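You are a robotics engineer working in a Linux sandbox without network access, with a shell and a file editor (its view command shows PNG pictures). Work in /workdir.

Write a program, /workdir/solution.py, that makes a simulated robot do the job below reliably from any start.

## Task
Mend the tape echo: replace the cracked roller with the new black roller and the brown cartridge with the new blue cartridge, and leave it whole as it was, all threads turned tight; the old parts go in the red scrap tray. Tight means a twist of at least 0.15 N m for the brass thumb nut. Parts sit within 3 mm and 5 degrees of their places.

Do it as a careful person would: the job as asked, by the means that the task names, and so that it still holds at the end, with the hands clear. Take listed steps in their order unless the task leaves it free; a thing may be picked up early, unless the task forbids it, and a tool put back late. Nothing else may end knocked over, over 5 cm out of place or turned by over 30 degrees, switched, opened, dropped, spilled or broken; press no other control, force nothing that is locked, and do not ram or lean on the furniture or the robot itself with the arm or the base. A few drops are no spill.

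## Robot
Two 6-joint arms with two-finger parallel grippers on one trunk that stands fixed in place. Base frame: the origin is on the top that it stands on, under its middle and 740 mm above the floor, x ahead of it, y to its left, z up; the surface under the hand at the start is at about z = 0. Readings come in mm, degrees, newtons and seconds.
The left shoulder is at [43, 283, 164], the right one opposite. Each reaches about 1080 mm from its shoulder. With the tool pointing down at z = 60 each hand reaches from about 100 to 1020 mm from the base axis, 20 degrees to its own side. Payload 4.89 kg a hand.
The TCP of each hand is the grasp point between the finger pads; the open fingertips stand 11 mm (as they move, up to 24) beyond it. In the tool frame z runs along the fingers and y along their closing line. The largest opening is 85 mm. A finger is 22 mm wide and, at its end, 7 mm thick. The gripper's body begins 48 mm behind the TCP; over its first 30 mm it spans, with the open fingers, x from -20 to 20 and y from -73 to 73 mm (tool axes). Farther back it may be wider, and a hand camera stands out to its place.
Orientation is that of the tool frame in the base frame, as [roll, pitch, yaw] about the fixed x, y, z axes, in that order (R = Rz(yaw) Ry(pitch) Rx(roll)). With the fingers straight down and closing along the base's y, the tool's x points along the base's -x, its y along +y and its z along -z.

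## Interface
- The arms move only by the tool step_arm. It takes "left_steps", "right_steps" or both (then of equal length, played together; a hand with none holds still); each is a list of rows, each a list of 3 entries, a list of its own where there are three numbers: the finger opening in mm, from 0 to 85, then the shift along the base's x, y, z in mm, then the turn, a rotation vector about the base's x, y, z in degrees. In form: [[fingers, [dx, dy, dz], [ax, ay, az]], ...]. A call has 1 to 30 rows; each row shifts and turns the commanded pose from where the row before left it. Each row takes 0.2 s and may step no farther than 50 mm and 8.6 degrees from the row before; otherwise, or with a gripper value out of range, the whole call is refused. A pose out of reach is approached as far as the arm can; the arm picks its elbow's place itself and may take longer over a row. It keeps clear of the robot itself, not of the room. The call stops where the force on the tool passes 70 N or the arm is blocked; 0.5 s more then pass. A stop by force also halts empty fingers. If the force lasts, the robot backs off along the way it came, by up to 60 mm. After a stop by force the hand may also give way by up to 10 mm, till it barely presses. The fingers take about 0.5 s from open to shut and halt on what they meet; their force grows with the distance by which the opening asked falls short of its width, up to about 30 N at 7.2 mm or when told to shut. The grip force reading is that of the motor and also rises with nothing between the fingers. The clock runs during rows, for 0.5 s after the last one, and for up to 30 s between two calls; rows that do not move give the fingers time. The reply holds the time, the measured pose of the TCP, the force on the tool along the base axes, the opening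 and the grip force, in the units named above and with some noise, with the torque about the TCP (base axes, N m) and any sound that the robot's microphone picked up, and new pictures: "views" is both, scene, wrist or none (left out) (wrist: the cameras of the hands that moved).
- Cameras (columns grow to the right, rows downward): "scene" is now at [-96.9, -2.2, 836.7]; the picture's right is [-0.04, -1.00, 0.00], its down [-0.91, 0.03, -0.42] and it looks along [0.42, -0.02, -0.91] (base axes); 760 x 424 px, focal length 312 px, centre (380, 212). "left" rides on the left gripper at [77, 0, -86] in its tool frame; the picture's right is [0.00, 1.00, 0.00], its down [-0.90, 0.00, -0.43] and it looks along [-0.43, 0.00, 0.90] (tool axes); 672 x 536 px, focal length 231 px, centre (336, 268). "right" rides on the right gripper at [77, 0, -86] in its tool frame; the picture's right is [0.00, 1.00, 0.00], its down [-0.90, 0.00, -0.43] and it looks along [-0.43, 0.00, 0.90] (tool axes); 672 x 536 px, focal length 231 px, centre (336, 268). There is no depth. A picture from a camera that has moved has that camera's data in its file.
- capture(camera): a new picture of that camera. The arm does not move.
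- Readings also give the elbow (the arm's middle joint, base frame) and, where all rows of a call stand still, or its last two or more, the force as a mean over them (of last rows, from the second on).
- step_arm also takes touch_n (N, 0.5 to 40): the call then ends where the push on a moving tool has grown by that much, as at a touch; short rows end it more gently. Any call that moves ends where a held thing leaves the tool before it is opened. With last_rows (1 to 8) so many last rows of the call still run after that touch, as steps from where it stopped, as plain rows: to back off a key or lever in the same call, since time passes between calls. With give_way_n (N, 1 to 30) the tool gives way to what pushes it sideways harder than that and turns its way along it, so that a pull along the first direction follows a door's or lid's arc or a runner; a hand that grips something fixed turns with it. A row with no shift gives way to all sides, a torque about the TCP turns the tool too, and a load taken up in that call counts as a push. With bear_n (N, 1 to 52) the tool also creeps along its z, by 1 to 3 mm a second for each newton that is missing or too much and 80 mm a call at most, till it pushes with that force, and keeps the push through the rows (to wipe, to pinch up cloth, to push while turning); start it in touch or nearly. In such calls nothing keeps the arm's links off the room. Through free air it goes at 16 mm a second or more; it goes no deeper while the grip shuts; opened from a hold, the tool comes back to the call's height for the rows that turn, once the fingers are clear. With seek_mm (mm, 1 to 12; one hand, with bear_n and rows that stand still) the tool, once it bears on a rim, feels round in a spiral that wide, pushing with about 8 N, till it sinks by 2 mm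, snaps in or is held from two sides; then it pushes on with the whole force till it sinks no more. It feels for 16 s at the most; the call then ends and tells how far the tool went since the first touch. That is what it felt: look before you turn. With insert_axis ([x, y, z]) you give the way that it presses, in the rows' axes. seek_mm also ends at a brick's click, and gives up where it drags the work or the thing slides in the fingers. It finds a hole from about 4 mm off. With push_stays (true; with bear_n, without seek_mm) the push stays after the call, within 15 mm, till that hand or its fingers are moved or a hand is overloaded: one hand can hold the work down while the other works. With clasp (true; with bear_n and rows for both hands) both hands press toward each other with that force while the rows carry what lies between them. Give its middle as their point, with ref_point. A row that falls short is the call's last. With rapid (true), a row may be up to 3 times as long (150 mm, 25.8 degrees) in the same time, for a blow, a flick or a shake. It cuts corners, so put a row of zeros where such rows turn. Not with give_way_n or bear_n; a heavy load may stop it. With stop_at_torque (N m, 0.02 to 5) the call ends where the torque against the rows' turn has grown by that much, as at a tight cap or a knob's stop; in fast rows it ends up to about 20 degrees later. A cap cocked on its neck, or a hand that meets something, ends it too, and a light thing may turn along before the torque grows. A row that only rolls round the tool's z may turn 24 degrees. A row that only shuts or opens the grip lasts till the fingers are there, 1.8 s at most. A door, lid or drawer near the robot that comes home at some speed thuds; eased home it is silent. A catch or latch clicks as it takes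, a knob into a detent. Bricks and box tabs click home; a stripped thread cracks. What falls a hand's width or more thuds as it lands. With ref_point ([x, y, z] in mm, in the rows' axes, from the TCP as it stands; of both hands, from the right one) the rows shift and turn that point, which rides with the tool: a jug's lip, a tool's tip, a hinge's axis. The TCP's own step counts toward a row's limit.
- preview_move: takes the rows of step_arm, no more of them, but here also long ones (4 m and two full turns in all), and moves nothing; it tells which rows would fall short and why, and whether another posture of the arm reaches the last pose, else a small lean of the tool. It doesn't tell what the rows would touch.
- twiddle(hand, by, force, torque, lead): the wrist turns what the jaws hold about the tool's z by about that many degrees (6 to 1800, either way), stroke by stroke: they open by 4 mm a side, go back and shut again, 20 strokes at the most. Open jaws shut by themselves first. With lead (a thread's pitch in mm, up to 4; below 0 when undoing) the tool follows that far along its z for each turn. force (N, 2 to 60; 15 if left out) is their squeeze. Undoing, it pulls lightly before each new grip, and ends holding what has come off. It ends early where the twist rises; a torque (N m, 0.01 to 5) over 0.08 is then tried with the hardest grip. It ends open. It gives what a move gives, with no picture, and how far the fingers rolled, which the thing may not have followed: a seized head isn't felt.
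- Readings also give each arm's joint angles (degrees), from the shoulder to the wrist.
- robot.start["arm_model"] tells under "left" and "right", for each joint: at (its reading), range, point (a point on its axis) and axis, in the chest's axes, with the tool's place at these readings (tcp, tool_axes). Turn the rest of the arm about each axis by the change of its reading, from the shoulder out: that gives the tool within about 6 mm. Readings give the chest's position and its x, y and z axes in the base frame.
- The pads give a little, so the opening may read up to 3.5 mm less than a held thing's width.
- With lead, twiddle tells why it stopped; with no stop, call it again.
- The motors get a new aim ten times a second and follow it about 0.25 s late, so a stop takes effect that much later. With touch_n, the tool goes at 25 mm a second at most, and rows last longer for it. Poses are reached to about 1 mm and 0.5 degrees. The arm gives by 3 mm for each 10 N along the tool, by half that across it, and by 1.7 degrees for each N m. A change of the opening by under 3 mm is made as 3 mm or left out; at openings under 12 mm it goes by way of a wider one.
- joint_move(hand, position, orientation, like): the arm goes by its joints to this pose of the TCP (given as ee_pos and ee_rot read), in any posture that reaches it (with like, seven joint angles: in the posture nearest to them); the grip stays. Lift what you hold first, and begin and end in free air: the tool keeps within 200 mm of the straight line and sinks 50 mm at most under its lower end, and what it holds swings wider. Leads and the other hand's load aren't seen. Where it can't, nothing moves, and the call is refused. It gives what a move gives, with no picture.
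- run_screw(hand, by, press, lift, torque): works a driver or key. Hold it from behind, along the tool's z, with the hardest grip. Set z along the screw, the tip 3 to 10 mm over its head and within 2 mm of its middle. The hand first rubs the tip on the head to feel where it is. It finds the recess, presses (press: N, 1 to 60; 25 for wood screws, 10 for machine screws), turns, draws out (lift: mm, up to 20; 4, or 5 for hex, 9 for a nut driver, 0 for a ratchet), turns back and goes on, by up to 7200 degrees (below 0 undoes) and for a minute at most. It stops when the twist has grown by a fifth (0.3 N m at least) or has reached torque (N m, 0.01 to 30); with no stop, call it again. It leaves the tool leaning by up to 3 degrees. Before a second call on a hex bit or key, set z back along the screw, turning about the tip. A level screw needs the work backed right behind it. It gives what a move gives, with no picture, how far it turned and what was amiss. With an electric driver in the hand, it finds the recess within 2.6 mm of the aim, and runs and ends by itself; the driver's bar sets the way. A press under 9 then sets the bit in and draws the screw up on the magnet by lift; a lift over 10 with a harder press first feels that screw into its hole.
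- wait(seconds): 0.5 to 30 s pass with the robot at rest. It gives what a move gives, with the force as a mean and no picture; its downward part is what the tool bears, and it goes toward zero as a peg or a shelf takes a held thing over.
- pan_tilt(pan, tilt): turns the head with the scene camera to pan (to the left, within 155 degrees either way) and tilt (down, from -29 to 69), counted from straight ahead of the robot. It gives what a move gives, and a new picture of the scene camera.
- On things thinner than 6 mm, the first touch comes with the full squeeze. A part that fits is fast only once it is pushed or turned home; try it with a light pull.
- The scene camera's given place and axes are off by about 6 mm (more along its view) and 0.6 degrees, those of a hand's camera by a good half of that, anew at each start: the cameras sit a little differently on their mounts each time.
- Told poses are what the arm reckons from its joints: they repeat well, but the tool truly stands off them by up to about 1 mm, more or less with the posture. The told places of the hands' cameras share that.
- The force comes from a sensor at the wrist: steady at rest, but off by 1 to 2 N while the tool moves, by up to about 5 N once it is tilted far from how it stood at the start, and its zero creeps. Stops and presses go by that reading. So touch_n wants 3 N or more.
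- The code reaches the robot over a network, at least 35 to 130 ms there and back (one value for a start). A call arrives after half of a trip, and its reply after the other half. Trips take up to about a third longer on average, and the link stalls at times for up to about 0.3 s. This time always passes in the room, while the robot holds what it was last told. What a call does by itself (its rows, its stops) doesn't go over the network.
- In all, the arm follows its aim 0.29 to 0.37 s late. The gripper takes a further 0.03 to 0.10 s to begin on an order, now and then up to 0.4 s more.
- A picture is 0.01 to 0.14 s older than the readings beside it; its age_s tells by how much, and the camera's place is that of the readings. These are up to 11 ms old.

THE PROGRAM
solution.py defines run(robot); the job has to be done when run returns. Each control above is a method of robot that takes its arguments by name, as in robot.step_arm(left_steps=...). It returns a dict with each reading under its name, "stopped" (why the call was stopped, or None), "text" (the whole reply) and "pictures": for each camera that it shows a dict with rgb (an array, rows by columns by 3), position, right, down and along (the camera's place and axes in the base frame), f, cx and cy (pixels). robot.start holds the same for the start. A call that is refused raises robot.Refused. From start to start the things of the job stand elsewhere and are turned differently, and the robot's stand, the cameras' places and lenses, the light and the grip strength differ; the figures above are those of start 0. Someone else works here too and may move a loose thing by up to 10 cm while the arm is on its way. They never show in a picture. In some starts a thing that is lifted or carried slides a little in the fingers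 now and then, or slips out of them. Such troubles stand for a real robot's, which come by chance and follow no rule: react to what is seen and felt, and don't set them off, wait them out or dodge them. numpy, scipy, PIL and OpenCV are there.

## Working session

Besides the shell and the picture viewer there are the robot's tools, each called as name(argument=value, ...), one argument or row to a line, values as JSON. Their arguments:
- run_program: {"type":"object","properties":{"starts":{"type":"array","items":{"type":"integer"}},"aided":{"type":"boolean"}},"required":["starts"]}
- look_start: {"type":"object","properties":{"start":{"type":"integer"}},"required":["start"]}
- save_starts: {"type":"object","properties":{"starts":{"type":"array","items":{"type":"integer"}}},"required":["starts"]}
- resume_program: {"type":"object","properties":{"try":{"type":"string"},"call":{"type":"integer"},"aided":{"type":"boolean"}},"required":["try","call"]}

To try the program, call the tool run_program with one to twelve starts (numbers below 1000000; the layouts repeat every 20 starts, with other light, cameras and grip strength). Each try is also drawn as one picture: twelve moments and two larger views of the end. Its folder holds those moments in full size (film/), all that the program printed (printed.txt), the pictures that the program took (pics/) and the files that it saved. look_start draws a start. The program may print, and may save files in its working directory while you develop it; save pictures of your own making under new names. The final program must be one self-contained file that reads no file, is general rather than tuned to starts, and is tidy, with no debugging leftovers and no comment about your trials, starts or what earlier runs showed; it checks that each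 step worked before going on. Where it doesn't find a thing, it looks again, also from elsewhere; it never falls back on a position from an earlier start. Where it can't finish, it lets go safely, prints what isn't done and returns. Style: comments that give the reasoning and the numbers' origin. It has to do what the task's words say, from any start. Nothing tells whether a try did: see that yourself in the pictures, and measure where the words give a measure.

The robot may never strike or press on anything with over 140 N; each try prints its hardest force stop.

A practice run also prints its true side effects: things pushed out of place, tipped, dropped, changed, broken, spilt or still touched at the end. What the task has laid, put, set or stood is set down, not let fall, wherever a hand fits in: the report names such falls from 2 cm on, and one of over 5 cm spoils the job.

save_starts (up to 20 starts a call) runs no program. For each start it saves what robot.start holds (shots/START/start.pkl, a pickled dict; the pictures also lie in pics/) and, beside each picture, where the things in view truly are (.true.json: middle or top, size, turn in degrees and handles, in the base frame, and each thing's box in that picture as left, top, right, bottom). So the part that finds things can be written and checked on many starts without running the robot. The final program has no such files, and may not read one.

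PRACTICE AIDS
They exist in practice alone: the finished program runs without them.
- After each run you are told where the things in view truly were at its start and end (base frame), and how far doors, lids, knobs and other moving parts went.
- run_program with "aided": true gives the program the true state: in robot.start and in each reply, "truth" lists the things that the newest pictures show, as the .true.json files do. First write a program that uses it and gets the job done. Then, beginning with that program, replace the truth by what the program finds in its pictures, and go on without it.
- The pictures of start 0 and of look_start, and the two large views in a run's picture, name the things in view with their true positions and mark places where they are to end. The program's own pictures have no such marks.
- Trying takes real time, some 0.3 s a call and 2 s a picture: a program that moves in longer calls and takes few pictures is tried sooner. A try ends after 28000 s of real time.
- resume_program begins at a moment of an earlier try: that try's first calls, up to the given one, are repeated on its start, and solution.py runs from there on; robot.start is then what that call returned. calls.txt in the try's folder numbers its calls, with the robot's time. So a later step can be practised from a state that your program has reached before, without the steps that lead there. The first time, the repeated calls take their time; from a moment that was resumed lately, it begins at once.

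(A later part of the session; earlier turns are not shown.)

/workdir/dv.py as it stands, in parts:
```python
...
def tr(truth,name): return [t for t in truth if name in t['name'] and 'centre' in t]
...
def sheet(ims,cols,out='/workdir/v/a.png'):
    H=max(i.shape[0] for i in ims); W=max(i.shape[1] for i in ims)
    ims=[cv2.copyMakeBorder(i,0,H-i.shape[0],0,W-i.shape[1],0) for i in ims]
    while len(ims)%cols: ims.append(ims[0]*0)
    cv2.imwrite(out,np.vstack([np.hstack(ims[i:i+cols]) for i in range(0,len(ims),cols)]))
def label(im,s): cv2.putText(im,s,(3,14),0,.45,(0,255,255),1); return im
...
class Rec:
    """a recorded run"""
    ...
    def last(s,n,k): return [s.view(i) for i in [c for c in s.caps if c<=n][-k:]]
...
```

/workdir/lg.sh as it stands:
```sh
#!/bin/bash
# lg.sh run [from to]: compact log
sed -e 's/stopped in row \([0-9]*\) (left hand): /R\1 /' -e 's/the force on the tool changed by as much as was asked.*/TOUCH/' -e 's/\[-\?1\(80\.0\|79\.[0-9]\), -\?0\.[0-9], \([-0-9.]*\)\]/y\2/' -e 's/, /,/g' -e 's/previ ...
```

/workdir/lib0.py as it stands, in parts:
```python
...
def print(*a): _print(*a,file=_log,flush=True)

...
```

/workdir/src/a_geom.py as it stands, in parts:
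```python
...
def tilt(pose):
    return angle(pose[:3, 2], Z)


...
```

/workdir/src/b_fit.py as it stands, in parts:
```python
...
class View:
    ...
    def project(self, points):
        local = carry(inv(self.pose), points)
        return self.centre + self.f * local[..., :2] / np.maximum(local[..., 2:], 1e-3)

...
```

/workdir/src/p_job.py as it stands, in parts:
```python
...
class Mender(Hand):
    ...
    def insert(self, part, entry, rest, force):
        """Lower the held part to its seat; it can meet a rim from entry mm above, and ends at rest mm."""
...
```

```bash
cd /workdir; ./lg.sh 039_start155 505 640 | grep -v " pv\| echo echo" | cut -c1-160 | head -120
```

```text
505 t770 step 4 touch_n=25.0 [408.1,23.9,45.5] [-179.7,14.7,107.8] F [-0.8,0.4,0.1] w 17.6 
509 t775 step 12 [423.5,16.6,56.6] [179.8,-19.9,90.1] F [-0.1,-1.1,-0.1] w 17.6 
510 t776 step 2 [423.7,16.2,43.0] [179.8,-19.9,90.1] F [-0.4,-1.5,-0.5] w 17.6 
511 t778 step 6 touch_n=4 [423.9,16.3,29.6] [179.8,-19.9,90.1] F [0.2,-1.5,1.2] w 17.6 R6 TOUCH
512 t780 step 3 [423.9,16.3,29.6] [179.8,-19.9,90.1] F [0.3,-1.5,0.5] w 30.5 
513 t781 step 4 [423.8,2.9,67.0] [179.8,-19.9,90.1] F [0.2,-1.2,-0.3] w 30.5 
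515 t785 step 17 [423.5,27.8,73.6] y180.0 F [0.4,-0.3,0.3] w 85.1 
518 t789 step 12 [424.2,27.4,93.3] y120.0 F [-0.1,-0.2,0.0] w 85.1 
 * 519 inspect red cap 0.89 [421.3 33.3 8.5] tilt 95.8 yaw -40.9 | err [-1.1 0.6 0.5] t86 y45.0
523 t802 step 11 [419.4,56.1,69.3] [-164.0,15.6,147.0] F [-0.9,0.9,1.0] w 30.5 
 * 524 confirm red cap 0.90 [421.3 33. 7.1] tilt 95.8 yaw -40.9 | err [-1.1 0.3 -0.9] t86 y45.0
525 t804 step 2 [420.0,53.2,60.5] [-164.1,15.6,147.0] F [-1.2,1.6,1.2] w 30.5 
526 t806 step 8 touch_n=6 [421.9,41.6,31.3] [-164.1,15.6,147.0] F [-0.6,0.7,1.6] w 30.5 
 * 527 confirm red cap 0.95 [421.5 33.3 6.9] tilt 95.8 yaw -40.9 | err [-0.9 0.6 -1.2] t86 y45.0
528 t807 step 3 [423.4,40.7,33.6] [-164.1,15.5,147.0] F [-0.5,0.9,0.8] w 0.0 R2 the force on the tool passed its limit at 70 N (the readings stops so far: 1,the
529 t809 step 3 [423.4,40.7,33.8] [-164.3,16.0,146.9] F [-0.4,1.4,1.1] w 30.0 stops so far: 1,the hardest at 70 N
PRINT Trying again: the fingers missed the red cap.
531 t810 step 4 [421.2,52.7,61.8] [-164.3,16.0,146.9] F [-1.1,1.2,0.8] w 30.0 stops so far: 1,the hardest at 70 N
533 t814 step 13 [421.3,33.9,72.7] y179.7 F [0.1,0.1,0.4] w 84.8 stops so far: 1,the hardest at 70 N
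536 t817 step 12 [421.4,34.1,81.4] y119.7 F [-0.2,-0.2,0.1] w 84.8 stops so far: 1,the hardest at 70 N
 * 537 inspect red cap 0.83 [469.7 -42.9 9.4] tilt 43.7 yaw 88.8 | err [-1.5 3.4 1.7] t86 y83.0
539 t822 step 13 [469.3,-42.5,101.1] y-180.0 F [-0.2,0.1,0.3] w 84.8 stops so far: 1,the hardest at 70 N
542 t826 step 15 [410.1,-42.7,86.3] y89.9 F [0.6,-0.1,0.2] w 84.8 stops so far: 1,the hardest at 70 N
 * 543 inspect red cap 0.73 [471.3 -44.8 7.9] tilt 25.2 yaw 135.0 | err [0.1 1.3 0.4] t86 y83.0
547 t843 step 19 [467.6,-24.4,69.2] [-161.9,-2.2,176.0] F [-0.5,0.9,2.0] w 30.5 stops so far: 1,the hardest at 70 N
 * 548 confirm red cap 0.57 [470.7 -45.1 7.8] tilt 25.2 yaw 135.0 | err [-0.4 1.1 0.3] t86 y83.0
549 t845 step 2 [467.2,-26.9,62.0] [-161.9,-2.2,176.0] F [-0.5,0.6,0.8] w 30.5 stops so far: 1,the hardest at 70 N
550 t847 step 8 touch_n=6 [465.3,-36.5,31.7] [-161.9,-2.2,176.0] F [-0.5,1.0,1.8] w 30.5 stops so far: 1,the hardest at 70 N
 * 551 confirm red cap 0.49 [470.3 -44.8 7.6] tilt 25.2 yaw 135.0 | err [-0.8 1.3 0.1] t86 y83.0
552 t849 step 3 [466.7,-36.6,37.6] [-161.6,-1.8,176.0] F [-2.3,3.5,14.8] w 0.0 stops so far: 1,the hardest at 70 N
553 t851 step 3 [466.8,-36.3,38.1] [-161.6,-1.8,176.1] F [-0.5,0.7,0.6] w 30.0 stops so far: 1,the hardest at 70 N
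PRINT Trying again: the fingers missed the red cap.
555 t853 step 3 [466.9,-27.8,59.9] [-161.7,-2.2,176.0] F [-0.3,0.9,0.7] w 30.0 stops so far: 1,the hardest at 70 N
557 t856 step 9 [471.1,-45.1,101.0] y179.7 F [-0.1,-0.2,0.4] w 85.1 stops so far: 1,the hardest at 70 N
560 t861 step 21 [436.1,-105.3,108.2] y59.9 F [0.6,-0.1,-0.1] w 85.1 stops so far: 1,the hardest at 70 N
 * 561 inspect red cap 0.81 [472.3 -52.4 8.5] tilt 95.5 yaw -0.9 | err [-1.2 0.6 0.4] t86 y-104.0
565 t866 step 15 [439.3,-51.3,65.3] [-180.0,-25.8,-2.1] F [0.2,-0.2,-0.2] w 30.5 stops so far: 1,the hardest at 70 N
 * 566 confirm red cap 0.80 [472.3 -52.7 8.7] tilt 95.5 yaw -0.9 | err [-1.2 0.3 0.6] t86 y-104.0
567 t868 step 2 [443.1,-51.7,58.5] [-180.0,-25.8,-2.1] F [-0.2,-0.7,-0.4] w 30.5 stops so far: 1,the hardest at 70 N
568 t870 step 9 touch_n=6 [456.6,-52.2,29.8] [-180.0,-25.8,-2.1] F [-0.7,-0.2,-0.9] w 30.5 stops so far: 1,the hardest at 70 N
 * 569 confirm red cap 0.81 [472.4 -52.2 7.8] tilt 95.5 yaw -0.9 | err [-1.1 0.9 -0.2] t86 y-104.0
570 t872 step 3 [456.6,-52.2,29.7] [-180.0,-25.8,-2.1] F [-1.0,-0.3,-0.4] w 14.8 stops so far: 1,the hardest at 70 N
 * 571 hold red cap 0.64 [472.7 -52.8 8.4] tilt 95.5 yaw -0.9 | err [-0.8 0.2 0.3] t86 y-105.0 [-0.51 0.04 -0.38 0. -0.03 0. ]
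572 t874 step 4 touch_n=25.0 [456.7,-51.9,44.6] [-180.0,-25.8,-2.1] F [-0.2,-0.4,-0.8] w 14.8 stops so far: 1,the hardest at 70 N
576 t882 step 30 [435.5,-52.8,66.2] [159.9,7.7,177.9] F [0.2,-2.3,-0.2] w 14.8 stops so far: 1,the hardest at 70 N
577 t886 step 16 [424.6,-53.3,64.0] [179.5,29.7,-90.2] F [-0.1,-2.4,0.2] w 14.8 stops so far: 1,the hardest at 70 N
578 t887 step 2 [424.5,-53.2,50.4] [179.5,29.7,-90.2] F [0.2,-2.5,0.0] w 14.8 stops so far: 1,the hardest at 70 N
579 t889 step 6 touch_n=4 [424.5,-53.2,34.6] [179.5,29.7,-90.2] F [-0.2,-2.5,1.4] w 14.8 R6 TOUCH
580 t890 step 3 [424.5,-53.2,34.6] [179.5,29.7,-90.2] F [-0.1,-2.9,0.2] w 26.9 stops so far: 1,the hardest at 70 N
581 t892 step 4 [424.7,-72.6,69.2] [179.5,29.7,-90.2] F [-0.2,-1.8,-0.3] w 26.9 stops so far: 1,the hardest at 70 N
583 t896 step 18 [423.9,-44.4,74.4] y179.9 F [0.3,-0.1,0.7] w 85.1 stops so far: 1,the hardest at 70 N
586 t900 step 12 [424.2,-44.2,80.2] y-120.0 F [-0.2,0.2,-0.3] w 85.1 stops so far: 1,the hardest at 70 N
 * 587 inspect red cap 0.92 [423.1 -52.8 5.1] yaw 90.3 | err [ 0.1 0.2 -0.4] t180 y-122.0
591 t904 step 14 [422.7,-52.6,65.9] y169.8 F [-0.4,0.1,0.8] w 30.5 stops so far: 1,the hardest at 70 N
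 * 592 confirm red cap 0.91 [423.1 -52.5 5.1] yaw 90.3 | err [ 0.1 0.5 -0.4] t180 y-122.0
593 t906 step 2 [422.5,-52.7,57.5] y169.8 F [-0.4,-0.1,0.1] w 30.5 stops so far: 1,the hardest at 70 N
594 t908 step 9 touch_n=6 [422.7,-52.8,25.8] y169.8 F [-0.4,-0.2,-0.2] w 30.5 stops so far: 1,the hardest at 70 N
 * 595 confirm red cap 0.86 [422.8 -52.6 5.1] yaw 90.3 | err [-0.2 0.4 -0.4] t180 y-122.0
596 t910 step 3 [422.7,-52.8,25.9] y169.8 F [-0.4,0.3,1.1] w 14.8 stops so far: 1,the hardest at 70 N
 * 597 hold red cap 0.70 [423.4 -52.4 4.5] tilt 0.1 yaw -10.2 | err [ 0.5 0.6 -1. ] t180 y-123.0 [ 0.56 0.6 -0.55 -0.01 0.1 0. ]
598 t912 step 4 touch_n=40 [422.5,-52.5,40.8] y169.8 F [0.0,0.2,-0.1] w 14.8 stops so far: 1,the hardest at 70 N
600 t916 step 14 [237.4,-64.3,141.7] y169.8 F [-0.2,-0.1,-0.1] w 14.8 stops so far: 1,the hardest at 70 N
 * 601 hold red cap 0.73 [238.5 -63.7 120. ] tilt 0.2 yaw -10.2 | err [ 0.5 0.3 -0.5] t180 y-123.0 [ 0.88 0.77 -0.9 0.01 0.12 -0. ]
602 t917 step 2 [237.5,-64.3,135.3] y169.8 F [0.1,0.5,0.2] w 14.8 stops so far: 1,the hardest at 70 N
603 t918 step 4 touch_n=4 [237.7,-64.3,130.1] y169.8 F [0.1,0.1,0.6] w 14.8 R4 TOUCH
604 t920 step 3 touch_n=4 [237.8,-64.4,130.1] y169.8 F [0.1,-0.3,0.7] w 15.1 R3 TOUCH
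 * 604 insert red cap 6.30 [237.9 -64.4 109.3] tilt 0.1 yaw -10.2 | err [ -0.1 -0.4 -11.2] t180 y-123.0
605 t937 step 3 bear_n=8 seek_mm=4 insert_axis=[0,0,-1] [237.2,-64.1,130.4] y169.2 F [-0.3,-1.7,6.7] w 14.8 the left tool went since the first touch: [-0.6,0.5,
 * 605 seek red cap 6.60 [237.5 -64.3 109.6] tilt 0.7 yaw -10.8 | err [ -0.5 -0.3 -10.9] t180 y-123.0
PRINT Trying again: it does not go in.
606 t938 step 3 touch_n=25.0 [236.3,-63.3,137.0] y169.6 F [-0.3,0.1,-0.3] w 14.8 stops so far: 1,the hardest at 70 N
610 t942 step 15 [423.2,-43.5,52.2] y-179.8 F [-0.6,0.4,0.2] w 14.8 stops so far: 1,the hardest at 70 N
611 t944 step 2 [423.8,-43.6,41.7] y-179.8 F [0.0,0.3,0.5] w 14.8 stops so far: 1,the hardest at 70 N
612 t946 step 6 touch_n=4 [424.0,-43.6,26.7] y-179.8 F [0.1,-0.2,0.8] w 14.8 R6 TOUCH
613 t947 step 3 [424.0,-43.6,26.7] y-179.8 F [-0.5,-0.4,-0.1] w 26.9 stops so far: 1,the hardest at 70 N
614 t949 step 4 [423.8,-43.6,66.9] y-179.8 F [0.0,-0.2,0.3] w 27.2 stops so far: 1,the hardest at 70 N
616 t951 step 6 [423.8,-43.6,71.2] y-179.8 F [0.0,0.0,0.2] w 85.1 stops so far: 1,the hardest at 70 N
619 t955 step 12 [424.0,-43.6,80.1] y-120.3 F [0.3,0.5,-0.2] w 85.1 stops so far: 1,the hardest at 70 N
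 * 620 inspect red cap 0.94 [424. -42.8 5. ] yaw 0.2 | err [-1. 1.2 -0.5] t180 y-112.0
624 t959 step 14 [423.6,-42.5,65.6] y169.5 F [-0.5,-0.2,0.4] w 29.7 stops so far: 1,the hardest at 70 N
 * 625 confirm red cap 0.86 [424.4 -42.8 5. ] yaw 0.2 | err [-0.6 1.2 -0.5] t180 y-112.0
626 t960 step 2 [424.0,-42.9,57.9] y169.5 F [0.1,0.3,0.5] w 29.7 stops so far: 1,the hardest at 70 N
627 t963 step 9 touch_n=6 [424.0,-42.8,25.5] y169.5 F [0.1,0.7,-0.1] w 29.7 stops so far: 1,the hardest at 70 N
 * 628 confirm red cap 0.81 [424. -43. 5.] yaw 0.2 | err [-1. 1. -0.5] t180 y-112.0
629 t965 step 3 [424.1,-42.9,25.8] y169.5 F [0.1,0.3,0.5] w 15.7 stops so far: 1,the hardest at 70 N
 * 630 hold red cap 0.82 [424.5 -42.7 5.1] tilt 0.1 yaw -10.5 | err [-0.5 0.3 -0.4] t179 y-113.0 [ 0.39 0.32 0.09 -0.02 0.09 -0. ]
631 t966 step 4 touch_n=40 [424.3,-42.9,40.8] y169.5 F [0.0,-0.3,-0.2] w 15.7 stops so far: 1,the hardest at 70 N
633 t970 step 14 [238.4,-64.4,142.3] y169.5 F [-0.4,-0.1,-0.5] w 15.7 stops so far: 1,the hardest at 70 N
 * 634 hold red cap 0.76 [239.6 -64. 120.9] tilt 0.1 yaw -10.5 | err [ 0.6 1. -0.6] t179 y-113.0 [ 1.15 0.67 -0.6 -0.02 0.12 -0. ]
635 t972 step 2 [238.6,-64.4,134.8] y169.5 F [0.3,0.3,0.6] w 15.7 stops so far: 1,the hardest at 70 N
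636 t973 step 4 touch_n=4 [238.8,-64.7,129.9] y169.5 F [0.2,0.1,1.0] w 15.7 R4 TOUCH
637 t974 step 3 touch_n=4 [238.7,-64.7,130.0] y169.5 F [0.1,0.1,1.2] w 15.7 R3 TOUCH
 * 637 insert red cap 6.22 [238.6 -64.7 109.2] yaw -10.5 | err [ -0.4 0.3 -12.3] t179 y-113.0
638 t991 step 3 bear_n=8 seek_mm=4 insert_axis=[0,0,-1] [238.4,-64.1,129.7] y169.2 F [0.1,-2.0,6.2] w 15.1 the left tool went since the first touch: [-0.2,0.7,-
 * 638 seek red cap 5.92 [238.4 -64.2 108.9] tilt 0.2 yaw -10.8 | err [ -0.6 0.8 -12.6] t179 y-113.0
PRINT Trying again: it does not go in.
639 t993 step 3 touch_n=25.0 [238.4,-62.7,136.3] y169.7 F [0.5,0.2,-0.3] w 15.1 stops so far: 1,the hardest at 70 N
```

```bash
cd /workdir; cat src/m_arm.py; cat dv.py why.py
```

```text
# ---------------------------------------------------------------------------------------------
# An arm: where it can go, and moving it
# ---------------------------------------------------------------------------------------------

class Setback(Exception):
    """A step did not work out; it may be tried again."""


class OutOfReach(Setback):
    """The arm would not get there, and has not moved."""


class Lost(Setback):
    """A part was looked for everywhere and not found."""


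def lean_and_yaw(tool):
    """Split a tool's orientation into its lean from straight down (rotation vector) and its yaw."""
    lean = tipped(-tool[:3, 2])
    return untwist(lean)[3:], heading(inv(lean) @ tool @ inv(DOWN))


class Arm:
    LINK_RADIUS = 58  # of the wrist's housings and the forearm
    WRIST_ROLL = 165  # of the 175 degrees that the last joint has either way

    def __init__(self, robot, side):
        self.robot, self.side, self.reply = robot, side, robot.start
        model, chest = robot.start['arm_model'][side], shift(*robot.start['chest position'])
        chest[:3, :3] = np.array(robot.start['chest axes']).T
        self.driven = [i for i, axis in enumerate(model['axis']) if norm(axis) > 0.5]
        self.axes = unit(np.array(model['axis'])[self.driven] @ chest[:3, :3].T)
        self.pivots = carry(chest, model['point'])[self.driven]
        self.rest, self.limits = np.array(model['at'])[self.driven], np.array(model['range'])[self.driven]
        self.rest_tool = shift(*model['tcp'])
        self.rest_tool[:3, :3] = Rotation.from_matrix(np.array(model['tool_axes']).T).as_matrix()
        self.rest_tool = chest @ self.rest_tool
        self.base = self.pivots[0] * (1, 1, 0)
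        self.aim, self.grip = self.pose, 85.
        self.mount = np.eye(4)  # how the camera truly sits, against its told place
        self.heard = ''  # all sounds so far

    def read(self, name):
        return np.array(self.reply[f'{self.side}_{name}'], float)

    @property
    def pose(self):
        pose = shift(*self.read('ee_pos'))
        pose[:3, :3] = Rotation.from_euler('xyz', self.read('ee_rot'), degrees=True).as_matrix()
        return pose

    @property
    def joints(self):
        return self.read('joint angles')[self.driven]

    def radius(self, point):
        return norm((point - self.base)[..., :2], axis=-1)

    def forward(self, joints):
        """The tool's pose and the joints' pivots and axes at these angles."""
        turns = Rotation.from_rotvec(self.axes * (joints - self.rest)[:, None], degrees=True).as_matrix()
        chain, pivots, axes = np.eye(4), [], []
        for rotation, pivot, axis in zip(turns, self.pivots, self.axes):
            pivots.append(carry(chain, pivot))
            axes.append(chain[:3, :3] @ axis)
            link = shift(*(pivot - rotation @ pivot))
            link[:3, :3] = rotation
            chain = chain @ link
        return chain @ self.rest_tool, np.array(pivots), np.array(axes)

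    def solve(self, tool):
        """Joint angles for a tool pose, in the posture that the arm started in, or None."""
        joints = self.rest.copy()
        here, there = (pose[:3, 3] - self.base for pose in (self.rest_tool, tool))
        swing = np.degrees(np.arctan2(np.cross(here, there)[2], here[:2] @ there[:2]))
        joints[0] += swing * self.axes[0, 2]
        joints[5] += wrap(lean_and_yaw(tool)[1] - lean_and_yaw(self.forward(joints)[0])[1]) * self.axes[5, 2]
        for _ in range(25):
            pose, pivots, axes = self.forward(joints)
            error = np.r_[tool[:3, 3] - pose[:3, 3], untwist(tool @ inv(pose))[3:]]
            if norm(error) < 0.3:
                joints[5] = wrap(joints[5])
                inside = ((joints > self.limits[:, 0] + 5) & (joints < self.limits[:, 1] - 5)).all()
                straight_wrist = abs(np.sin(np.radians(joints[4]))) < 0.3
                return joints if inside and not straight_wrist and abs(joints[5]) < self.WRIST_ROLL else None
            slope = np.c_[np.radians(np.cross(axes, pose[:3, 3] - pivots)), axes].T
            step = np.linalg.solve(slope.T @ slope + 1e-3 * np.eye(6), slope.T @ error)
            joints += step / max(1, abs(step).max() / 25)
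        return None

    def posture(self, tool):
        """As solve, but None also where the hand or the wrist would come too near the arm's own base."""
        if self.radius(tool[:3, 3]) < 170 or self.radius(carry(tool, -220 * Z)) < 250:
            return None
        return self.solve(tool)

    def link_points(self, joints):
        """Points along the middle of the forearm and the wrist."""
        tool, pivots, _ = self.forward(joints)
        wrist = pivots[5] - 100 * tool[:3, 2]
        chain = [pivots[2], pivots[3], pivots[4], wrist, pivots[5] - 30 * tool[:3, 2]]
        return np.vstack([np.linspace(a, b, int(norm(b - a) / 30) + 2) for a, b in zip(chain, chain[1:])])

    def line(self, start, end, pace, turn_pace=8., berth=260.):
        """Poses from start to end, pace mm apart at most.

        The yaw goes the way round that keeps the last joint inside its range, and the path bends
        round the arm's own base at the distance berth.
        """
        (lean_a, yaw_a), (lean_b, yaw_b) = lean_and_yaw(start), lean_and_yaw(end)
        yaw = wrap(yaw_b - yaw_a)
        if abs(yaw) > 1 or norm(end[:3, 3] - start[:3, 3]) > 60:
            first, last = self.joints if start is self.aim else self.solve(start), self.solve(end)
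            if first is not None and last is not None:
                needed = (last[5] - first[5]) * self.axes[5, 2] + (last[0] - first[0]) * self.axes[0, 2]
                yaw += 360 * round((needed - yaw) / 360)
        count = int(max(1, np.ceil(norm(end[:3, 3] - start[:3, 3]) / pace),
                        np.ceil((abs(yaw) + norm(lean_b - lean_a)) / turn_pace)))
        nearest = min(berth, self.radius(start[:3, 3]), self.radius(end[:3, 3]))
        poses = []
        for t in np.arange(1, count + 1) / count:
            point = start[:3, 3] + t * (end[:3, 3] - start[:3, 3])
            point[:2] += (point - self.base)[:2] * max(0, nearest / self.radius(point) - 1)
            poses.append(shift(*point) @ turn(lean_a + t * (lean_b - lean_a), 1) @ turn(Z, yaw_a + t * yaw) @ DOWN)
        return poses

    def rows(self, poses, grips=None):
        """Rows through these poses, and the aim after them.

        The robot keeps one decimal of each step, so every step is rounded here and the next one
        makes up for it.
        """
        aim, rows = self.aim.copy(), []
        for pose, grip in zip(poses, grips or itertools.repeat(self.grip)):
            step = np.round(pose[:3, 3] - aim[:3, 3], 1)
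            spin = np.round(untwist(pose @ inv(aim))[3:], 1)
            aim[:3, 3] += step
            aim[:3, :3] = turn(spin, 1)[:3, :3] @ aim[:3, :3]
            rows.append([float(grip), step.tolist(), spin.tolist()])
        return rows, aim

    def can_follow(self, poses):
        """Ask the robot whether the arm gets through these poses without meeting itself."""
        poses = poses[::-1][::len(poses) // 30 + 1][::-1]
        try:
            text = self.robot.preview_move(**{f'{self.side}_steps': self.rows(poses)[0]})['text']
        except self.robot.Refused:
            return False
        return 'fall short' not in text

    def run(self, poses, grips=None, **options):
        """Follow the poses, one a row. Returns why the robot stopped, or None."""
        for i in range(0, len(poses), 30):
            rows, aim = self.rows(poses[i:i + 30], grips and grips[i:i + 30])
            try:
                self.reply = self.robot.step_arm(**{f'{self.side}_steps': rows}, **options)
            except self.robot.Refused as refusal:
                raise Setback(str(refusal)) from refusal
            self.aim, self.grip = aim, rows[-1][0]
            self.heard += ''.join(line for line in self.reply['text'].splitlines() if line.startswith('heard'))
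            short = 'out of reach' in self.reply['text']
            if self.reply['stopped'] or short or 'bear_n' in options:
                self.aim = self.pose
            if self.reply['stopped'] or short:
                return self.reply['stopped'] or 'out of reach'
        return None

    def follow(self, poses, grips=None):
        """Follow poses through free air; any stop is a setback."""
        stopped = self.run(poses, grips)
        if stopped:
            raise Setback(stopped)
        # In free air the tool rests within 1 mm and 0.5 degrees of its aim; beyond that my reckoning is off.
        off = untwist(inv(self.aim) @ self.pose)
        if (norm(off[:3]) > 1.2 or norm(off[3:5]) > 0.5) and norm(self.read('contact_force')) < 3:
            self.aim = self.pose

    def go(self, goal, pace=40.):
        self.follow(self.line(self.aim, goal, pace) + [goal])

    def swing_to(self, bearing, radius):
        """Swing the whole arm round its base, at its height, to this bearing and radius."""
        start, out = self.aim, (self.aim[:3, 3] - self.base) * (1, 1, 0)
        swing, stretch = bearing - np.degrees(np.arctan2(out[1], out[0])), (radius - norm(out)) * unit(out)
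        self.follow([standing(self.base, share * swing) @ shift(*(share * stretch - self.base)) @ start
                     for share in np.arange(1, 46) / 45])

    def fingers(self, opening):
        self.run([self.aim] * 3, [opening] * 3)
        return float(self.read('width'))

    def twiddle(self, **options):
        self.reply = self.robot.twiddle(hand=self.side, **options)
        self.aim, self.grip = self.pose, min(85., round(float(self.read('width'))))
        return self.reply['text']

    def look(self):
        picture = self.robot.capture(camera=self.side)['pictures'][self.side]
        return View(picture, self.mount, [(self.pose, hand_shape(self.read('width')))])
"""offline helpers"""
import pickle,glob,sys,os
for _f in sorted(glob.glob('/workdir/src/[a-y]_*.py')): exec(compile(open(_f).read(),_f,'exec'))
np.set_printoptions(precision=2,suppress=True,linewidth=170)
def load(f): return pickle.load(open(f if f.endswith('pkl') else f+'.pkl','rb'))
def tool(r,h):
    T=shift(*r[h+'_ee_pos']); T[:3,:3]=Rotation.from_euler('xyz',r[h+'_ee_rot'],degrees=True).as_matrix(); return T
def oldview(f,mount=np.eye(4)):
    d=load(f); r=d['read']; bl=[]
    for h in ('left','right'):
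        if norm(d['pic']['position']-r[h+'_ee_pos'])<130: bl=[(tool(r,h),hand_shape(r[h+'_width']))]
    v=View(d['pic'],mount,bl); v.truth=d['truth']; v.read=r; v.name=f; return v
def tr(truth,name): return [t for t in truth if name in t['name'] and 'centre' in t]
def echo_true(truth):
    t=tr(truth,'green tape')[0]; return standing(t['centre'][:2]+[0],t['yaw']+90)
def draw(view,model,pose,solids=(),sc=3,crop=None,reach=2,im=None):
    if im is None: im=cv2.resize((255*(np.clip(view.rgb,0,255)[...,::-1]/255)**.8).astype('u1'),None,fx=sc,fy=sc,interpolation=cv2.INTER_CUBIC)
    rows,off,con,gain=match(view,model,pose,reach,solids); px=view.project(carry(pose,rows[:,:3]))
    for p,o,c in zip(px,off,con):
        ok=c>EDGE_SEEN and abs(o)<1
        cv2.circle(im,tuple(np.round((p+.5)*sc-.5).astype(int).tolist()),1,(0,255,0) if ok else (255,0,255),-1)
    if crop:
        c=np.round(view.project(pose[:3,3])*sc).astype(int); im=cv2.getRectSubPix(im,(crop,crop),(float(c[0]),float(c[1])))
    return im[::-1,::-1].copy()
def sheet(ims,cols,out='/workdir/v/a.png'):
    H=max(i.shape[0] for i in ims); W=max(i.shape[1] for i in ims)
    ims=[cv2.copyMakeBorder(i,0,H-i.shape[0],0,W-i.shape[1],0) for i in ims]
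    while len(ims)%cols: ims.append(ims[0]*0)
    cv2.imwrite(out,np.vstack([np.hstack(ims[i:i+cols]) for i in range(0,len(ims),cols)]))
def label(im,s): cv2.putText(im,s,(3,14),0,.45,(0,255,255),1); return im
def refine(sets,make,par,fixed=(),iters=8,reaches=None,verbose=True):
    """sets: list of dict(views,pose,slack,mslack,solids(fn)); make(par)->model. Joint fit of the model's numbers."""
    keys=[k for k in par if k not in fixed]; n=len(keys)
    for it in range(iters):
        reach=(reaches or [4,3,3,2,2,2,1.5,1.5,1.5,1.5])[it]
        A=np.eye(n)/9; b=np.zeros(n); model=make(par); rs=[]
        for S in sets:
            sol=S.get('solids',lambda P:[])
            S['pose'],S['q']=fit(S['views'],model,S['pose'],S['slack'],(reach,)*2,sol(S['pose']),S.get('mslack'))
            pose=S['pose']; N=np.zeros((n+12,n+12)); N[n:,n:]=np.diag(1/np.r_[S['slack'],S.get('mslack') or [1e-4]*6]**2); g=np.zeros(n+12)
            for v in S['views']:
                eye=carry(inv(pose),v.eye); base=model(eye); vis=v.sees(carry(pose,base[:,:3]),sol(pose))
                rows,off,con,gain=match(v,model,pose,reach,sol(pose)); tc=inv(v.pose)@pose; own=gain@tc[:3,:3]; J=[]
                if not len(rows): continue
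                for k in keys:
                    m=make({**par,k:par[k]+1e-4})(eye)
                    J.append((((m-base)[vis,:3]/1e-4)*own).sum(1) if m.shape==base.shape else 0*off)
                J=np.c_[np.clip(np.array(J).T,-50,50),own,np.radians(np.cross(rows[:,:3],own)),-gain,-np.radians(np.cross(carry(tc,rows[:,:3]),gain))]
                w=np.clip(con/EDGE_SEEN-.5,0,1)/(1+(off/(.4*reach))**2); N+=J.T*w@J; g+=J.T*w@off; rs.append(off[con>EDGE_SEEN])
            K=N[:n,n:]@inv(N[n:,n:]); A+=N[:n,:n]-K@N[n:,:n]; b+=g[:n]-K@g[n:]
        d=np.linalg.solve(A,b); par={**par,**{k:par[k]+x for k,x in zip(keys,d)}}
    if verbose: print({k:round(float(x),2) for k,x in par.items()},'median |res|',np.median(abs(np.concatenate(rs))).round(3))
    return par
def note(*a): pass
class Rec:
    """a recorded run"""
    def __init__(s,run):
        s.dir='/workdir/runs/'+run; s.calls=[]; s.notes=[]; f=open(s.dir+'/rec.pkl','rb')
        while True:
            try: e=pickle.load(f)
            except Exception: break
            if e[0]=='note': s.notes.append({**e[1],**e[2]})
            else: s.calls.append(e)
        s.caps=[i for i,c in enumerate(s.calls) if c[0]=='capture']
        s.files=dict(zip(s.caps,[f for f in sorted(glob.glob(s.dir+'/pics/*_left.png'),key=lambda f:int(os.path.basename(f).split('_')[0])) if '/000_' not in f]))
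    def reply(s,n):
        while 'left_ee_pos' not in s.calls[n][2]: n-=1
        return s.calls[n][2]
    def state(s,n): return ([x for x in s.notes if x['n']>=n] or s.notes[-1:])[0]
    def view(s,n,mount=None):
        r=s.reply(n); pic=dict(s.calls[n][2]['pictures']['left'],rgb=cv2.imread(s.files[n])[...,::-1])
        v=View(pic,s.state(n)['mount'] if mount is None else mount,[(tool(r,'left'),hand_shape(r['left_width']))]); v.truth=s.calls[n][2].get('truth'); v.tool=tool(r,'left'); v.n=n; return v
    def last(s,n,k): return [s.view(i) for i in [c for c in s.caps if c<=n][-k:]]
    def bench(s,n,note=None):
        st=note or s.state(n); b=Bench(); b.echo,b.tray,b.board,b.wood,b.leaflet=st['echo'],st['tray'],st['board'],st['wood'],st.get('leaflet')
        b.wood=np.r_[b.wood[:3],0,0]
        for p,q in zip(b.parts,st['poses']): p.pose=q
        ms=[x['maps'] for x in s.notes if x['maps'] is not None]
        if ms: b.bare,b.clutter=ms[-1]
        else: b.clutter[:]=0
        return b
def part_of(b,name): return [p for p in b.parts if p.name==name][0]
from dv import *
import collections,time
class Fake:
    def __init__(s,r): s.start=r.calls[0][2]
def setup(run,name,n=None):
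    r=Rec(run); m=Mender(Fake(r))
    x=[x for x in r.notes if x['tag']=='inspect' and x['name']==name and (n is None or x['n']<=n)][-1]
    m.bench=r.bench(0,x); p=part_of(m.bench,name); p.pose=x['pose']; m.arm.reply=r.reply(x['n']); m.arm.aim=m.arm.pose; m.arm.can_follow=lambda p:True; m.arm.mount=x['mount']
    return r,m,p,x
def why(m,p,tool,openings):
    b=m.bench; local=np.vstack([hull_points(hand_shape(o),7) for o in openings]); pts=carry(tool,local)
    names=[k for k,v in (('echo',b.echo),('tray',b.tray),('board',b.board)) if v is not None]+[q.name for q in b.parts if q is not p and q.pose is not None]+['leaflet']
    out={n:(round(clearance(pts,[s]),1),round(clearance(pts[local[:,2]<-30],[s]),1)) for n,s in zip(names,b.solids(p)) if clearance(pts,[s])<9}
    j=m.arm.posture(tool)
    if j is not None:
        links=m.arm.link_points(j); h=cv2.dilate(b.heights(p),disc(58)); out['links']=round((links[:,2]-h[cell_of(links)]).min()-58)
    else: out['posture']=None
    out['clut']=round(float((pts[:,2]+25-b.clutter[cell_of(pts)]).min())); out['z']=round(pts[:,2].min(),1)
    return out
```

```bash
cd /workdir; cat > /tmp/q.py <<'E'
import sys; sys.path.insert(0,'/workdir')
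from dv import *
ims=[]
for run in sorted(os.listdir('runs')):
    if run[:3] not in ('038','039'): continue
    r=Rec(run)
    for x in r.notes:
        if x['tag']=='inspect' and x['name']=='red cap' and x['pose'][2,3]<95:
            vs=r.last(x['n'],2); t=tr(vs[-1].truth or [],'roller cap')
            if not t: continue
            t=t[0]
            if t['tilt']>30 or len(ims)<6:
                print(run,x['n'],round(x['score'],2),round(tilt(x['pose'])),t['tilt'])
                for v in vs:
                    c=v.project(np.array(t['centre'],float)); im=cv2.getRectSubPix(np.clip(v.rgb,0,255).astype('u1')[...,::-1].copy(),(50,50),(float(c[0]),float(c[1])))
                    ims.append(label(cv2.resize(im[::-1,::-1].copy(),None,fx=2.6,fy=2.6,interpolation=cv2.INTER_CUBIC),'%d/%d'%(tilt(x['pose']),t['tilt'])))
sheet(ims[:60],10)
E
python3 /tmp/q.py; cat src/b_fit.py
```

```text
038_start153 225 0.83 0 0
038_start153 231 0.92 0 0
038_start154 217 0.96 0 0
039_start155 250 0.92 0 180
039_start155 256 0.93 0 180
039_start155 389 0.96 0 180
039_start155 412 0.74 90 86
039_start155 418 0.77 91 86
039_start155 488 0.6 31 86
039_start155 494 0.66 35 86
039_start155 519 0.89 96 86
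039_start155 537 0.83 44 86
039_start155 543 0.73 25 86
039_start155 561 0.81 95 86
039_start155 587 0.92 0 180
039_start155 620 0.94 0 180
039_start155 653 0.94 0 180
039_start155 686 0.94 0 180
039_start155 719 0.93 0 180


# ---------------------------------------------------------------------------------------------
# Pictures, and fitting a model's edges to them
# ---------------------------------------------------------------------------------------------

# An edge sample is a row: point (3), tangent (3), outward direction (3), kind, half width.
# ANY is a step of any colour, DARK and LIGHT say how the inside looks, STRIPE is a thin dark line.
ANY, DARK, LIGHT, STRIPE = range(4)
EDGE_SEEN = 0.07  # contrast across 2 px that stands clear of the grain of wood and sensor


def samples(points, tangent, outward, kind, half_width=0.):
    rows = np.empty((len(points), 11))
    rows[:, :3], rows[:, 3:6], rows[:, 6:9], rows[:, 9:] = points, tangent, outward, (kind, half_width)
    return rows


def segment(a, b, outward, kind, pitch, half_width=0.):
    a, b = np.array(a, float), np.array(b, float)
    count = max(2, int(norm(b - a) / pitch))
    at = (np.arange(count)[:, None] + 0.5) / count
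    return samples(a + at * (b - a), unit(b - a), outward, kind, half_width)


def circle(centre, radius, kind, count, half_width=0.):
    at = (np.arange(count) + 0.5) * 2 * np.pi / count
    out = np.c_[np.cos(at), np.sin(at), 0 * at]
    return samples(centre + radius * out, np.cross(Z, out), out, kind, half_width)


def rectangle(centre, half_x, half_y, kind, pitch, corner=0.):
    sides = []
    for out, along, depth, half in ((X, Y, half_x, half_y), (Y, X, half_y, half_x)):
        for s in (1, -1):
            middle, reach = centre + s * depth * out, (half - corner) * along
            sides.append(segment(middle - reach, middle + reach, s * out, kind, pitch))
    return np.vstack(sides)


def cylinder(eye, centre, radius, height, kind, count, crease=False):
    """The outline of an upright cylinder as seen from the eye; with crease, all the near face's rim."""
    to_eye, found = eye - centre, []
    for s in (1, -1):
        rim = circle(centre + s * height / 2 * Z, radius, kind, count)
        side_seen = rim[:, 6:9] @ to_eye > radius
        face_seen = s * to_eye[2] > height / 2
        found.append(rim[(side_seen != face_seen) | (face_seen and crease)])
    distance = norm(to_eye[:2])
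    if distance > 1.5 * radius:
        for s in (1, -1):
            out = turn(Z, s * np.degrees(np.arccos(radius / distance)))[:3, :2] @ unit(to_eye[:2])
            middle = centre + radius * out
            found.append(segment(middle - 0.4 * height * Z, middle + 0.4 * height * Z, out, kind, 2.5))
    return np.vstack(found)


def block(eye, centre, half, kind, pitch, fillet=0.):
    """The outline of a box with rounded edges as seen from the eye."""
    to_eye, axes, half, found = eye - centre, np.eye(3), np.array(half, float), []
    for i, j, k in ((0, 1, 2), (1, 2, 0), (2, 0, 1)):
        for s, t in itertools.product((1, -1), repeat=2):
            if (s * to_eye[i] > half[i]) == (t * to_eye[j] > half[j]):
                continue
            core = centre + s * (half[i] - fillet) * axes[i] + t * (half[j] - fillet) * axes[j]
            out = unit(np.cross(axes[k], eye - core))
            out *= np.sign(s * out[i] + t * out[j])
            reach = (half[k] - fillet - 1) * axes[k]
            found.append(segment(core + fillet * out - reach, core + fillet * out + reach, out, kind, pitch))
    return np.vstack(found)


class View:
    """One picture, with the camera's place and the solids that stand in its way."""

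    def __init__(self, picture, mount, blockers=()):
        self.rgb = cv2.GaussianBlur(picture['rgb'].astype(np.float32), (0, 0), 0.6)
        self.f, self.centre = picture['f'], np.array([picture['cx'], picture['cy']]) - 0.5
        self.told = shift(*picture['position'])
        axes = np.array([picture[k] for k in ('right', 'down', 'along')]).T
        self.told[:3, :3] = Rotation.from_matrix(axes).as_matrix()
        self.pose = self.told @ mount
        self.blockers, self.masks = list(blockers), {}

    @property
    def eye(self):
        return self.pose[:3, 3]

    def tint(self):
        """Logarithms of red over green, of green over blue and of the brightness, then shade and oddness.

        A camera's gain and colour cast only add a constant to these.
        """
        level = np.log(self.rgb + 6)
        tint = np.dstack([-np.diff(level, axis=2), level.mean(2)])
        coarse = np.clip((tint + (2, 2, -2)) * 60, 0, 255).astype(np.uint8)
        against = cv2.medianBlur(coarse, 91) / np.float32(60) - coarse / np.float32(60)
        return np.dstack([tint, against[..., 2], norm(against[..., :2], axis=2)])

    def project(self, points):
        local = carry(inv(self.pose), points)
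        return self.centre + self.f * local[..., :2] / np.maximum(local[..., 2:], 1e-3)

    def ray(self, pixel):
        return self.pose[:3, :3] @ unit(np.r_[(np.asarray(pixel) - self.centre) / self.f, 1])

    def at_height(self, pixel, z):
        way = self.ray(pixel)
        return self.eye + way * (z - self.eye[2]) / min(way[2], -1e-3)

    def sees(self, points, solids=(), border=3):
        pixels = self.project(points)
        inside = ((pixels > border) & (pixels < np.array(self.rgb.shape[1::-1]) - 1 - border)).all(1)
        return inside & ~hidden(points, self.eye, self.blockers + list(solids))

    def pick(self, layer, pixels):
        pixels = np.clip(pixels, -9, 9999).astype(np.float32)
        return cv2.remap(layer, pixels[..., 0], pixels[..., 1], cv2.INTER_LINEAR)

    def find_edges(self, pixels, normals, kinds, half_widths, reach):
        """Offset along each normal (px) and contrast of the best edge of its kind within reach."""
        gap = np.clip(np.round(2 * half_widths), 2, 8).astype(int)[:, None]
        last = int(2 * reach) + 1
        at = np.arange(-last - 10, last + 11) / 2
        along = normals[:, ::-1] * (1, -1)
        lines = pixels[:, None] + at[:, None] * normals[:, None]
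        profile = sum(self.pick(self.rgb, lines + k * along[:, None]) for k in (-1, 0, 1)) / 3
        step = (profile[:, 4:] - profile[:, :-4]) / (profile[:, 6:-6].mean((1, 2), keepdims=True) + 25)
        rise, rows, at = step.mean(2), np.arange(len(step))[:, None], at[10:-10]
        index = np.arange(len(at)) + 8
        contrast = np.choose(kinds[:, None].astype(int), [
            norm(step[:, index], axis=2) / np.sqrt(3), rise[:, index], -rise[:, index],
            np.minimum(rise[rows, index + gap], -rise[rows, index - gap])
            + (rise[rows, index + gap] - rise[rows, index - gap]) / 2])
        middle, before, after = contrast[:, 1:-1], contrast[:, :-2], contrast[:, 2:]
        peaks = np.where((middle >= before) & (middle >= after), np.maximum(middle, 0), 0)
        best = (rows[:, 0], (np.sqrt(peaks) * np.exp(-(at[1:-1] / reach) ** 2 / 2)).argmax(1))
        bend = np.minimum(before[best] + after[best] - 2 * middle[best], -1e-6)
        return at[1:-1][best[1]] + np.clip((before[best] - after[best]) / bend, -1, 1) / 4, peaks[best]


def match(view, model, pose, reach, solids=()):
    """Pair the model's visible edge samples with the picture's edges.

    Returns the samples, their offsets (px), contrasts, and how each offset answers a small shift
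    of its point in the camera's axes.
    """
    rows = model(carry(inv(pose), view.eye))
    rows = rows[view.sees(carry(pose, rows[:, :3]), solids)]
    if not len(rows):
        return rows, np.zeros(0), np.zeros(0), np.zeros((0, 3))
    to_camera = inv(view.pose) @ pose
    points, rotation = carry(to_camera, rows[:, :3]), to_camera[:3, :3]
    across = np.cross(points, rows[:, 3:6] @ rotation.T)
    outward = (across * (rows[:, 6:9] @ rotation.T)).sum(1, keepdims=True)
    across *= np.where(outward < 0, -1, 1) / np.maximum(norm(across[:, :2], axis=1, keepdims=True), 1e-9)
    gain = across * view.f / points[:, 2:]
    half_widths = rows[:, 10] * (gain * (rows[:, 6:9] @ rotation.T)).sum(1)
    pixels = view.centre + view.f * points[:, :2] / points[:, 2:]
    return (rows, *view.find_edges(pixels, across[:, :2], rows[:, 9], half_widths, reach), gain)


def fit(views, model, pose, slack, reaches=(6, 4, 3, 2, 2, 1.5), solids=(), mount_slack=None):
    """Move the pose till the model's edges lie on those of the pictures (robust Gauss-Newton).

    slack is how far the pose may be off: mm along, then degrees about its own axes. With
    mount_slack the camera's seat on the hand is fitted too, and the views are corrected by it.
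    Returns the pose and the share of the model's visible edges that were found where it puts them.
    """
    first, seat = pose, np.eye(4)
    stiffness = 1 / np.r_[slack, mount_slack or [1e-4] * 6] ** 2
    for reach in reaches:
        normal, pull = np.diag(stiffness), -stiffness * np.r_[untwist(inv(first) @ pose), untwist(seat)]
        for view in views:
            rows, offset, contrast, gain = match(view, model, pose, reach, solids)
            to_camera = inv(view.pose) @ pose
            own = gain @ to_camera[:3, :3]
            slope = np.c_[own, np.radians(np.cross(rows[:, :3], own)),
                          -gain, -np.radians(np.cross(carry(to_camera, rows[:, :3]), gain))]
            weight = np.clip(contrast / EDGE_SEEN - 0.5, 0, 1) / (1 + (offset / (0.4 * reach)) ** 2)
            normal, pull = normal + slope.T * weight @ slope, pull + slope.T * weight @ offset
        step = np.linalg.solve(normal, pull)
        pose, seat = pose @ twist(step[:6]), seat @ twist(step[6:])
        for view in views if mount_slack else ():
            view.pose = view.pose @ twist(step[6:])
    return pose, support(views, model, pose, solids)


def support(views, model, pose, solids=()):
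    found = np.concatenate([np.clip(contrast / EDGE_SEEN - 0.5, 0, 1) * np.exp(-(offset / 1.1) ** 4)
                            for _, offset, contrast, _ in (match(v, model, pose, 2, solids) for v in views)])
    return found.sum() / max(len(found), 20)
```

View /workdir/v/a.png

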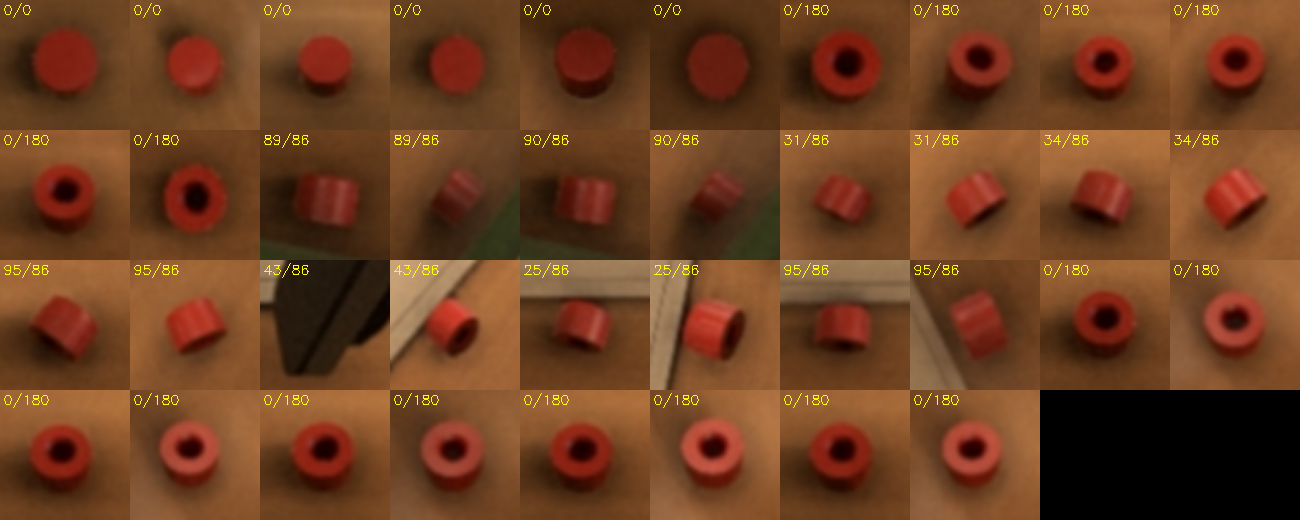

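```bash
cd /workdir; for d in runs/03[0-7]_*; do awk -v d=$d '/^  \* [0-9]+ hold /{h=$4" "$5} /^PRINT Trying/{print d, h, "|", substr($0,21,70)}' $d/log.txt; done | sed 's/runs\///; s/ 0\.[0-9]* |/ |/' | awk '{$1=""; print}' | sort | uniq -c | sort -rn | head -40; ls runs | grep -c '^03[0-7]'; cat idtest.py
```

```text
      7  left thumb | the fingers met something above the right thumb nut.
      6  cover | the fingers met something above the left thumb nut.
      4  | out of reach.
      3  | the tape echo does not match its pictures.
      3  right thumb | the nut could not be turned.
      2  right thumb | the nut does not come free.
      2  right thumb | stopped in row 2 (left hand): the held thing left the tool; the comman
      2  red cap | the red cap does not stay upright.
      2  cover | stopped in row 4 (left hand): the held thing left the tool; the comman
      2  blue cartridge | stopped in row 5 (left hand): the held thing left the tool; the comman
      1  right thumb | the right thumb nut has moved.
      1  right thumb | the right thumb nut does not stay upright.
      1  right thumb | the fingers missed the right thumb nut.
      1  right thumb | stopped in row 9 (left hand): the held thing left the tool; the comman
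      1  right thumb | stopped in row 5 (left hand): the held thing left the tool; the comman
      1  right thumb | stopped in row 12 (left hand): the held thing left the tool; the comma
      1  right thumb | stopped in row 1 (left hand): the held thing left the tool; the comman
      1  new roller | the fingers missed the red cap.
      1  new roller | stopped in row 7 (left hand): the held thing left the tool; the comman
      1  new roller | stopped in row 18 (left hand): the held thing left the tool; the comma
      1  left thumb | the right thumb nut has moved.
      1  left thumb | stopped in row 5 (left hand): the held thing left the tool; the comman
      1  left thumb | stopped in row 4 (left hand): the held thing left the tool; the comman
      1  left thumb | stopped in row 14 (left hand): the held thing left the tool; the comma
      1  cover | the fingers missed the left thumb nut.
      1  cover | stopped in row 6 (left hand): the held thing left the tool; the comman
      1  cover | it does not go in.
      1  brown cartridge | something is in the way of the brown cartridge.
      1  blue cartridge | stopped in row 6 (left hand): the held thing left the tool; the comman
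      1  blue cartridge | stopped in row 2 (left hand): the held thing left the tool; the comman
46
"""idtest.py pattern runs...: identify again on the recorded close views"""
exec(open('/workdir/dv.py').read())
import time
KEY={'red cap':'roller cap','new roller':'black roller','cover':'head cover'}; OFF={'nut':-1.6,'head cover':-20.4,'roller cap':.5}
pat=sys.argv[1]
for run in sys.argv[2:]:
    R=Rec(run)
    for k,x in enumerate(R.notes):
        if x['tag']!='inspect' or not any(q in x['name'] for q in pat.split(',')): continue
        n=x['n']; b=R.bench(n,x); p=part_of(b,x['name']); V=R.last(n,2); key='nut' if 'nut' in p.name else KEY.get(p.name,p.name)
        if b.board is None or x['n']<62:
            H=[R.view(i,x['mount']) for i in R.caps[:3]]; b.find_board(H)
        ts=[t for v in V for t in tr(v.truth or [],key)]
        mid=np.mean([v.tool[:3,3] for v in V],0); t=min(ts,key=lambda t:norm((t['centre']-mid)[:2])) if ts else None
        near=t is not None and norm((t['centre']-mid)[:2])<90
        guess=shift(*(np.array(t['centre'])+(4,-3,4))) if near else shift(*mid[:2],10)
        if near and norm(guess[:3,3]-b.seat(p)[:3,3])<9: guess=b.seat(p)
        t0=time.time(); l,P=b.identify(V,p,guess); dt=time.time()-t0
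        e=(carry(P,OFF.get(key,0)*Z)-t['centre']).round(1) if t else None
        print(run[9:],n,p.name,'near' if near else 'ABSENT','old %.2f new %.2f'%(x['score'],l),'tilt %.0f/%s'%(tilt(P),t and t['tilt']),e,'z',round(P[2,3]),'%.1fs'%dt)awk: fatal: cannot open file `runs/033_start119/log.txt' for reading: No such file or directory
awk: fatal: cannot open file `runs/034_start119/log.txt' for reading: No such file or directory
awk: fatal: cannot open file `runs/035_start119/log.txt' for reading: No such file or directory
```

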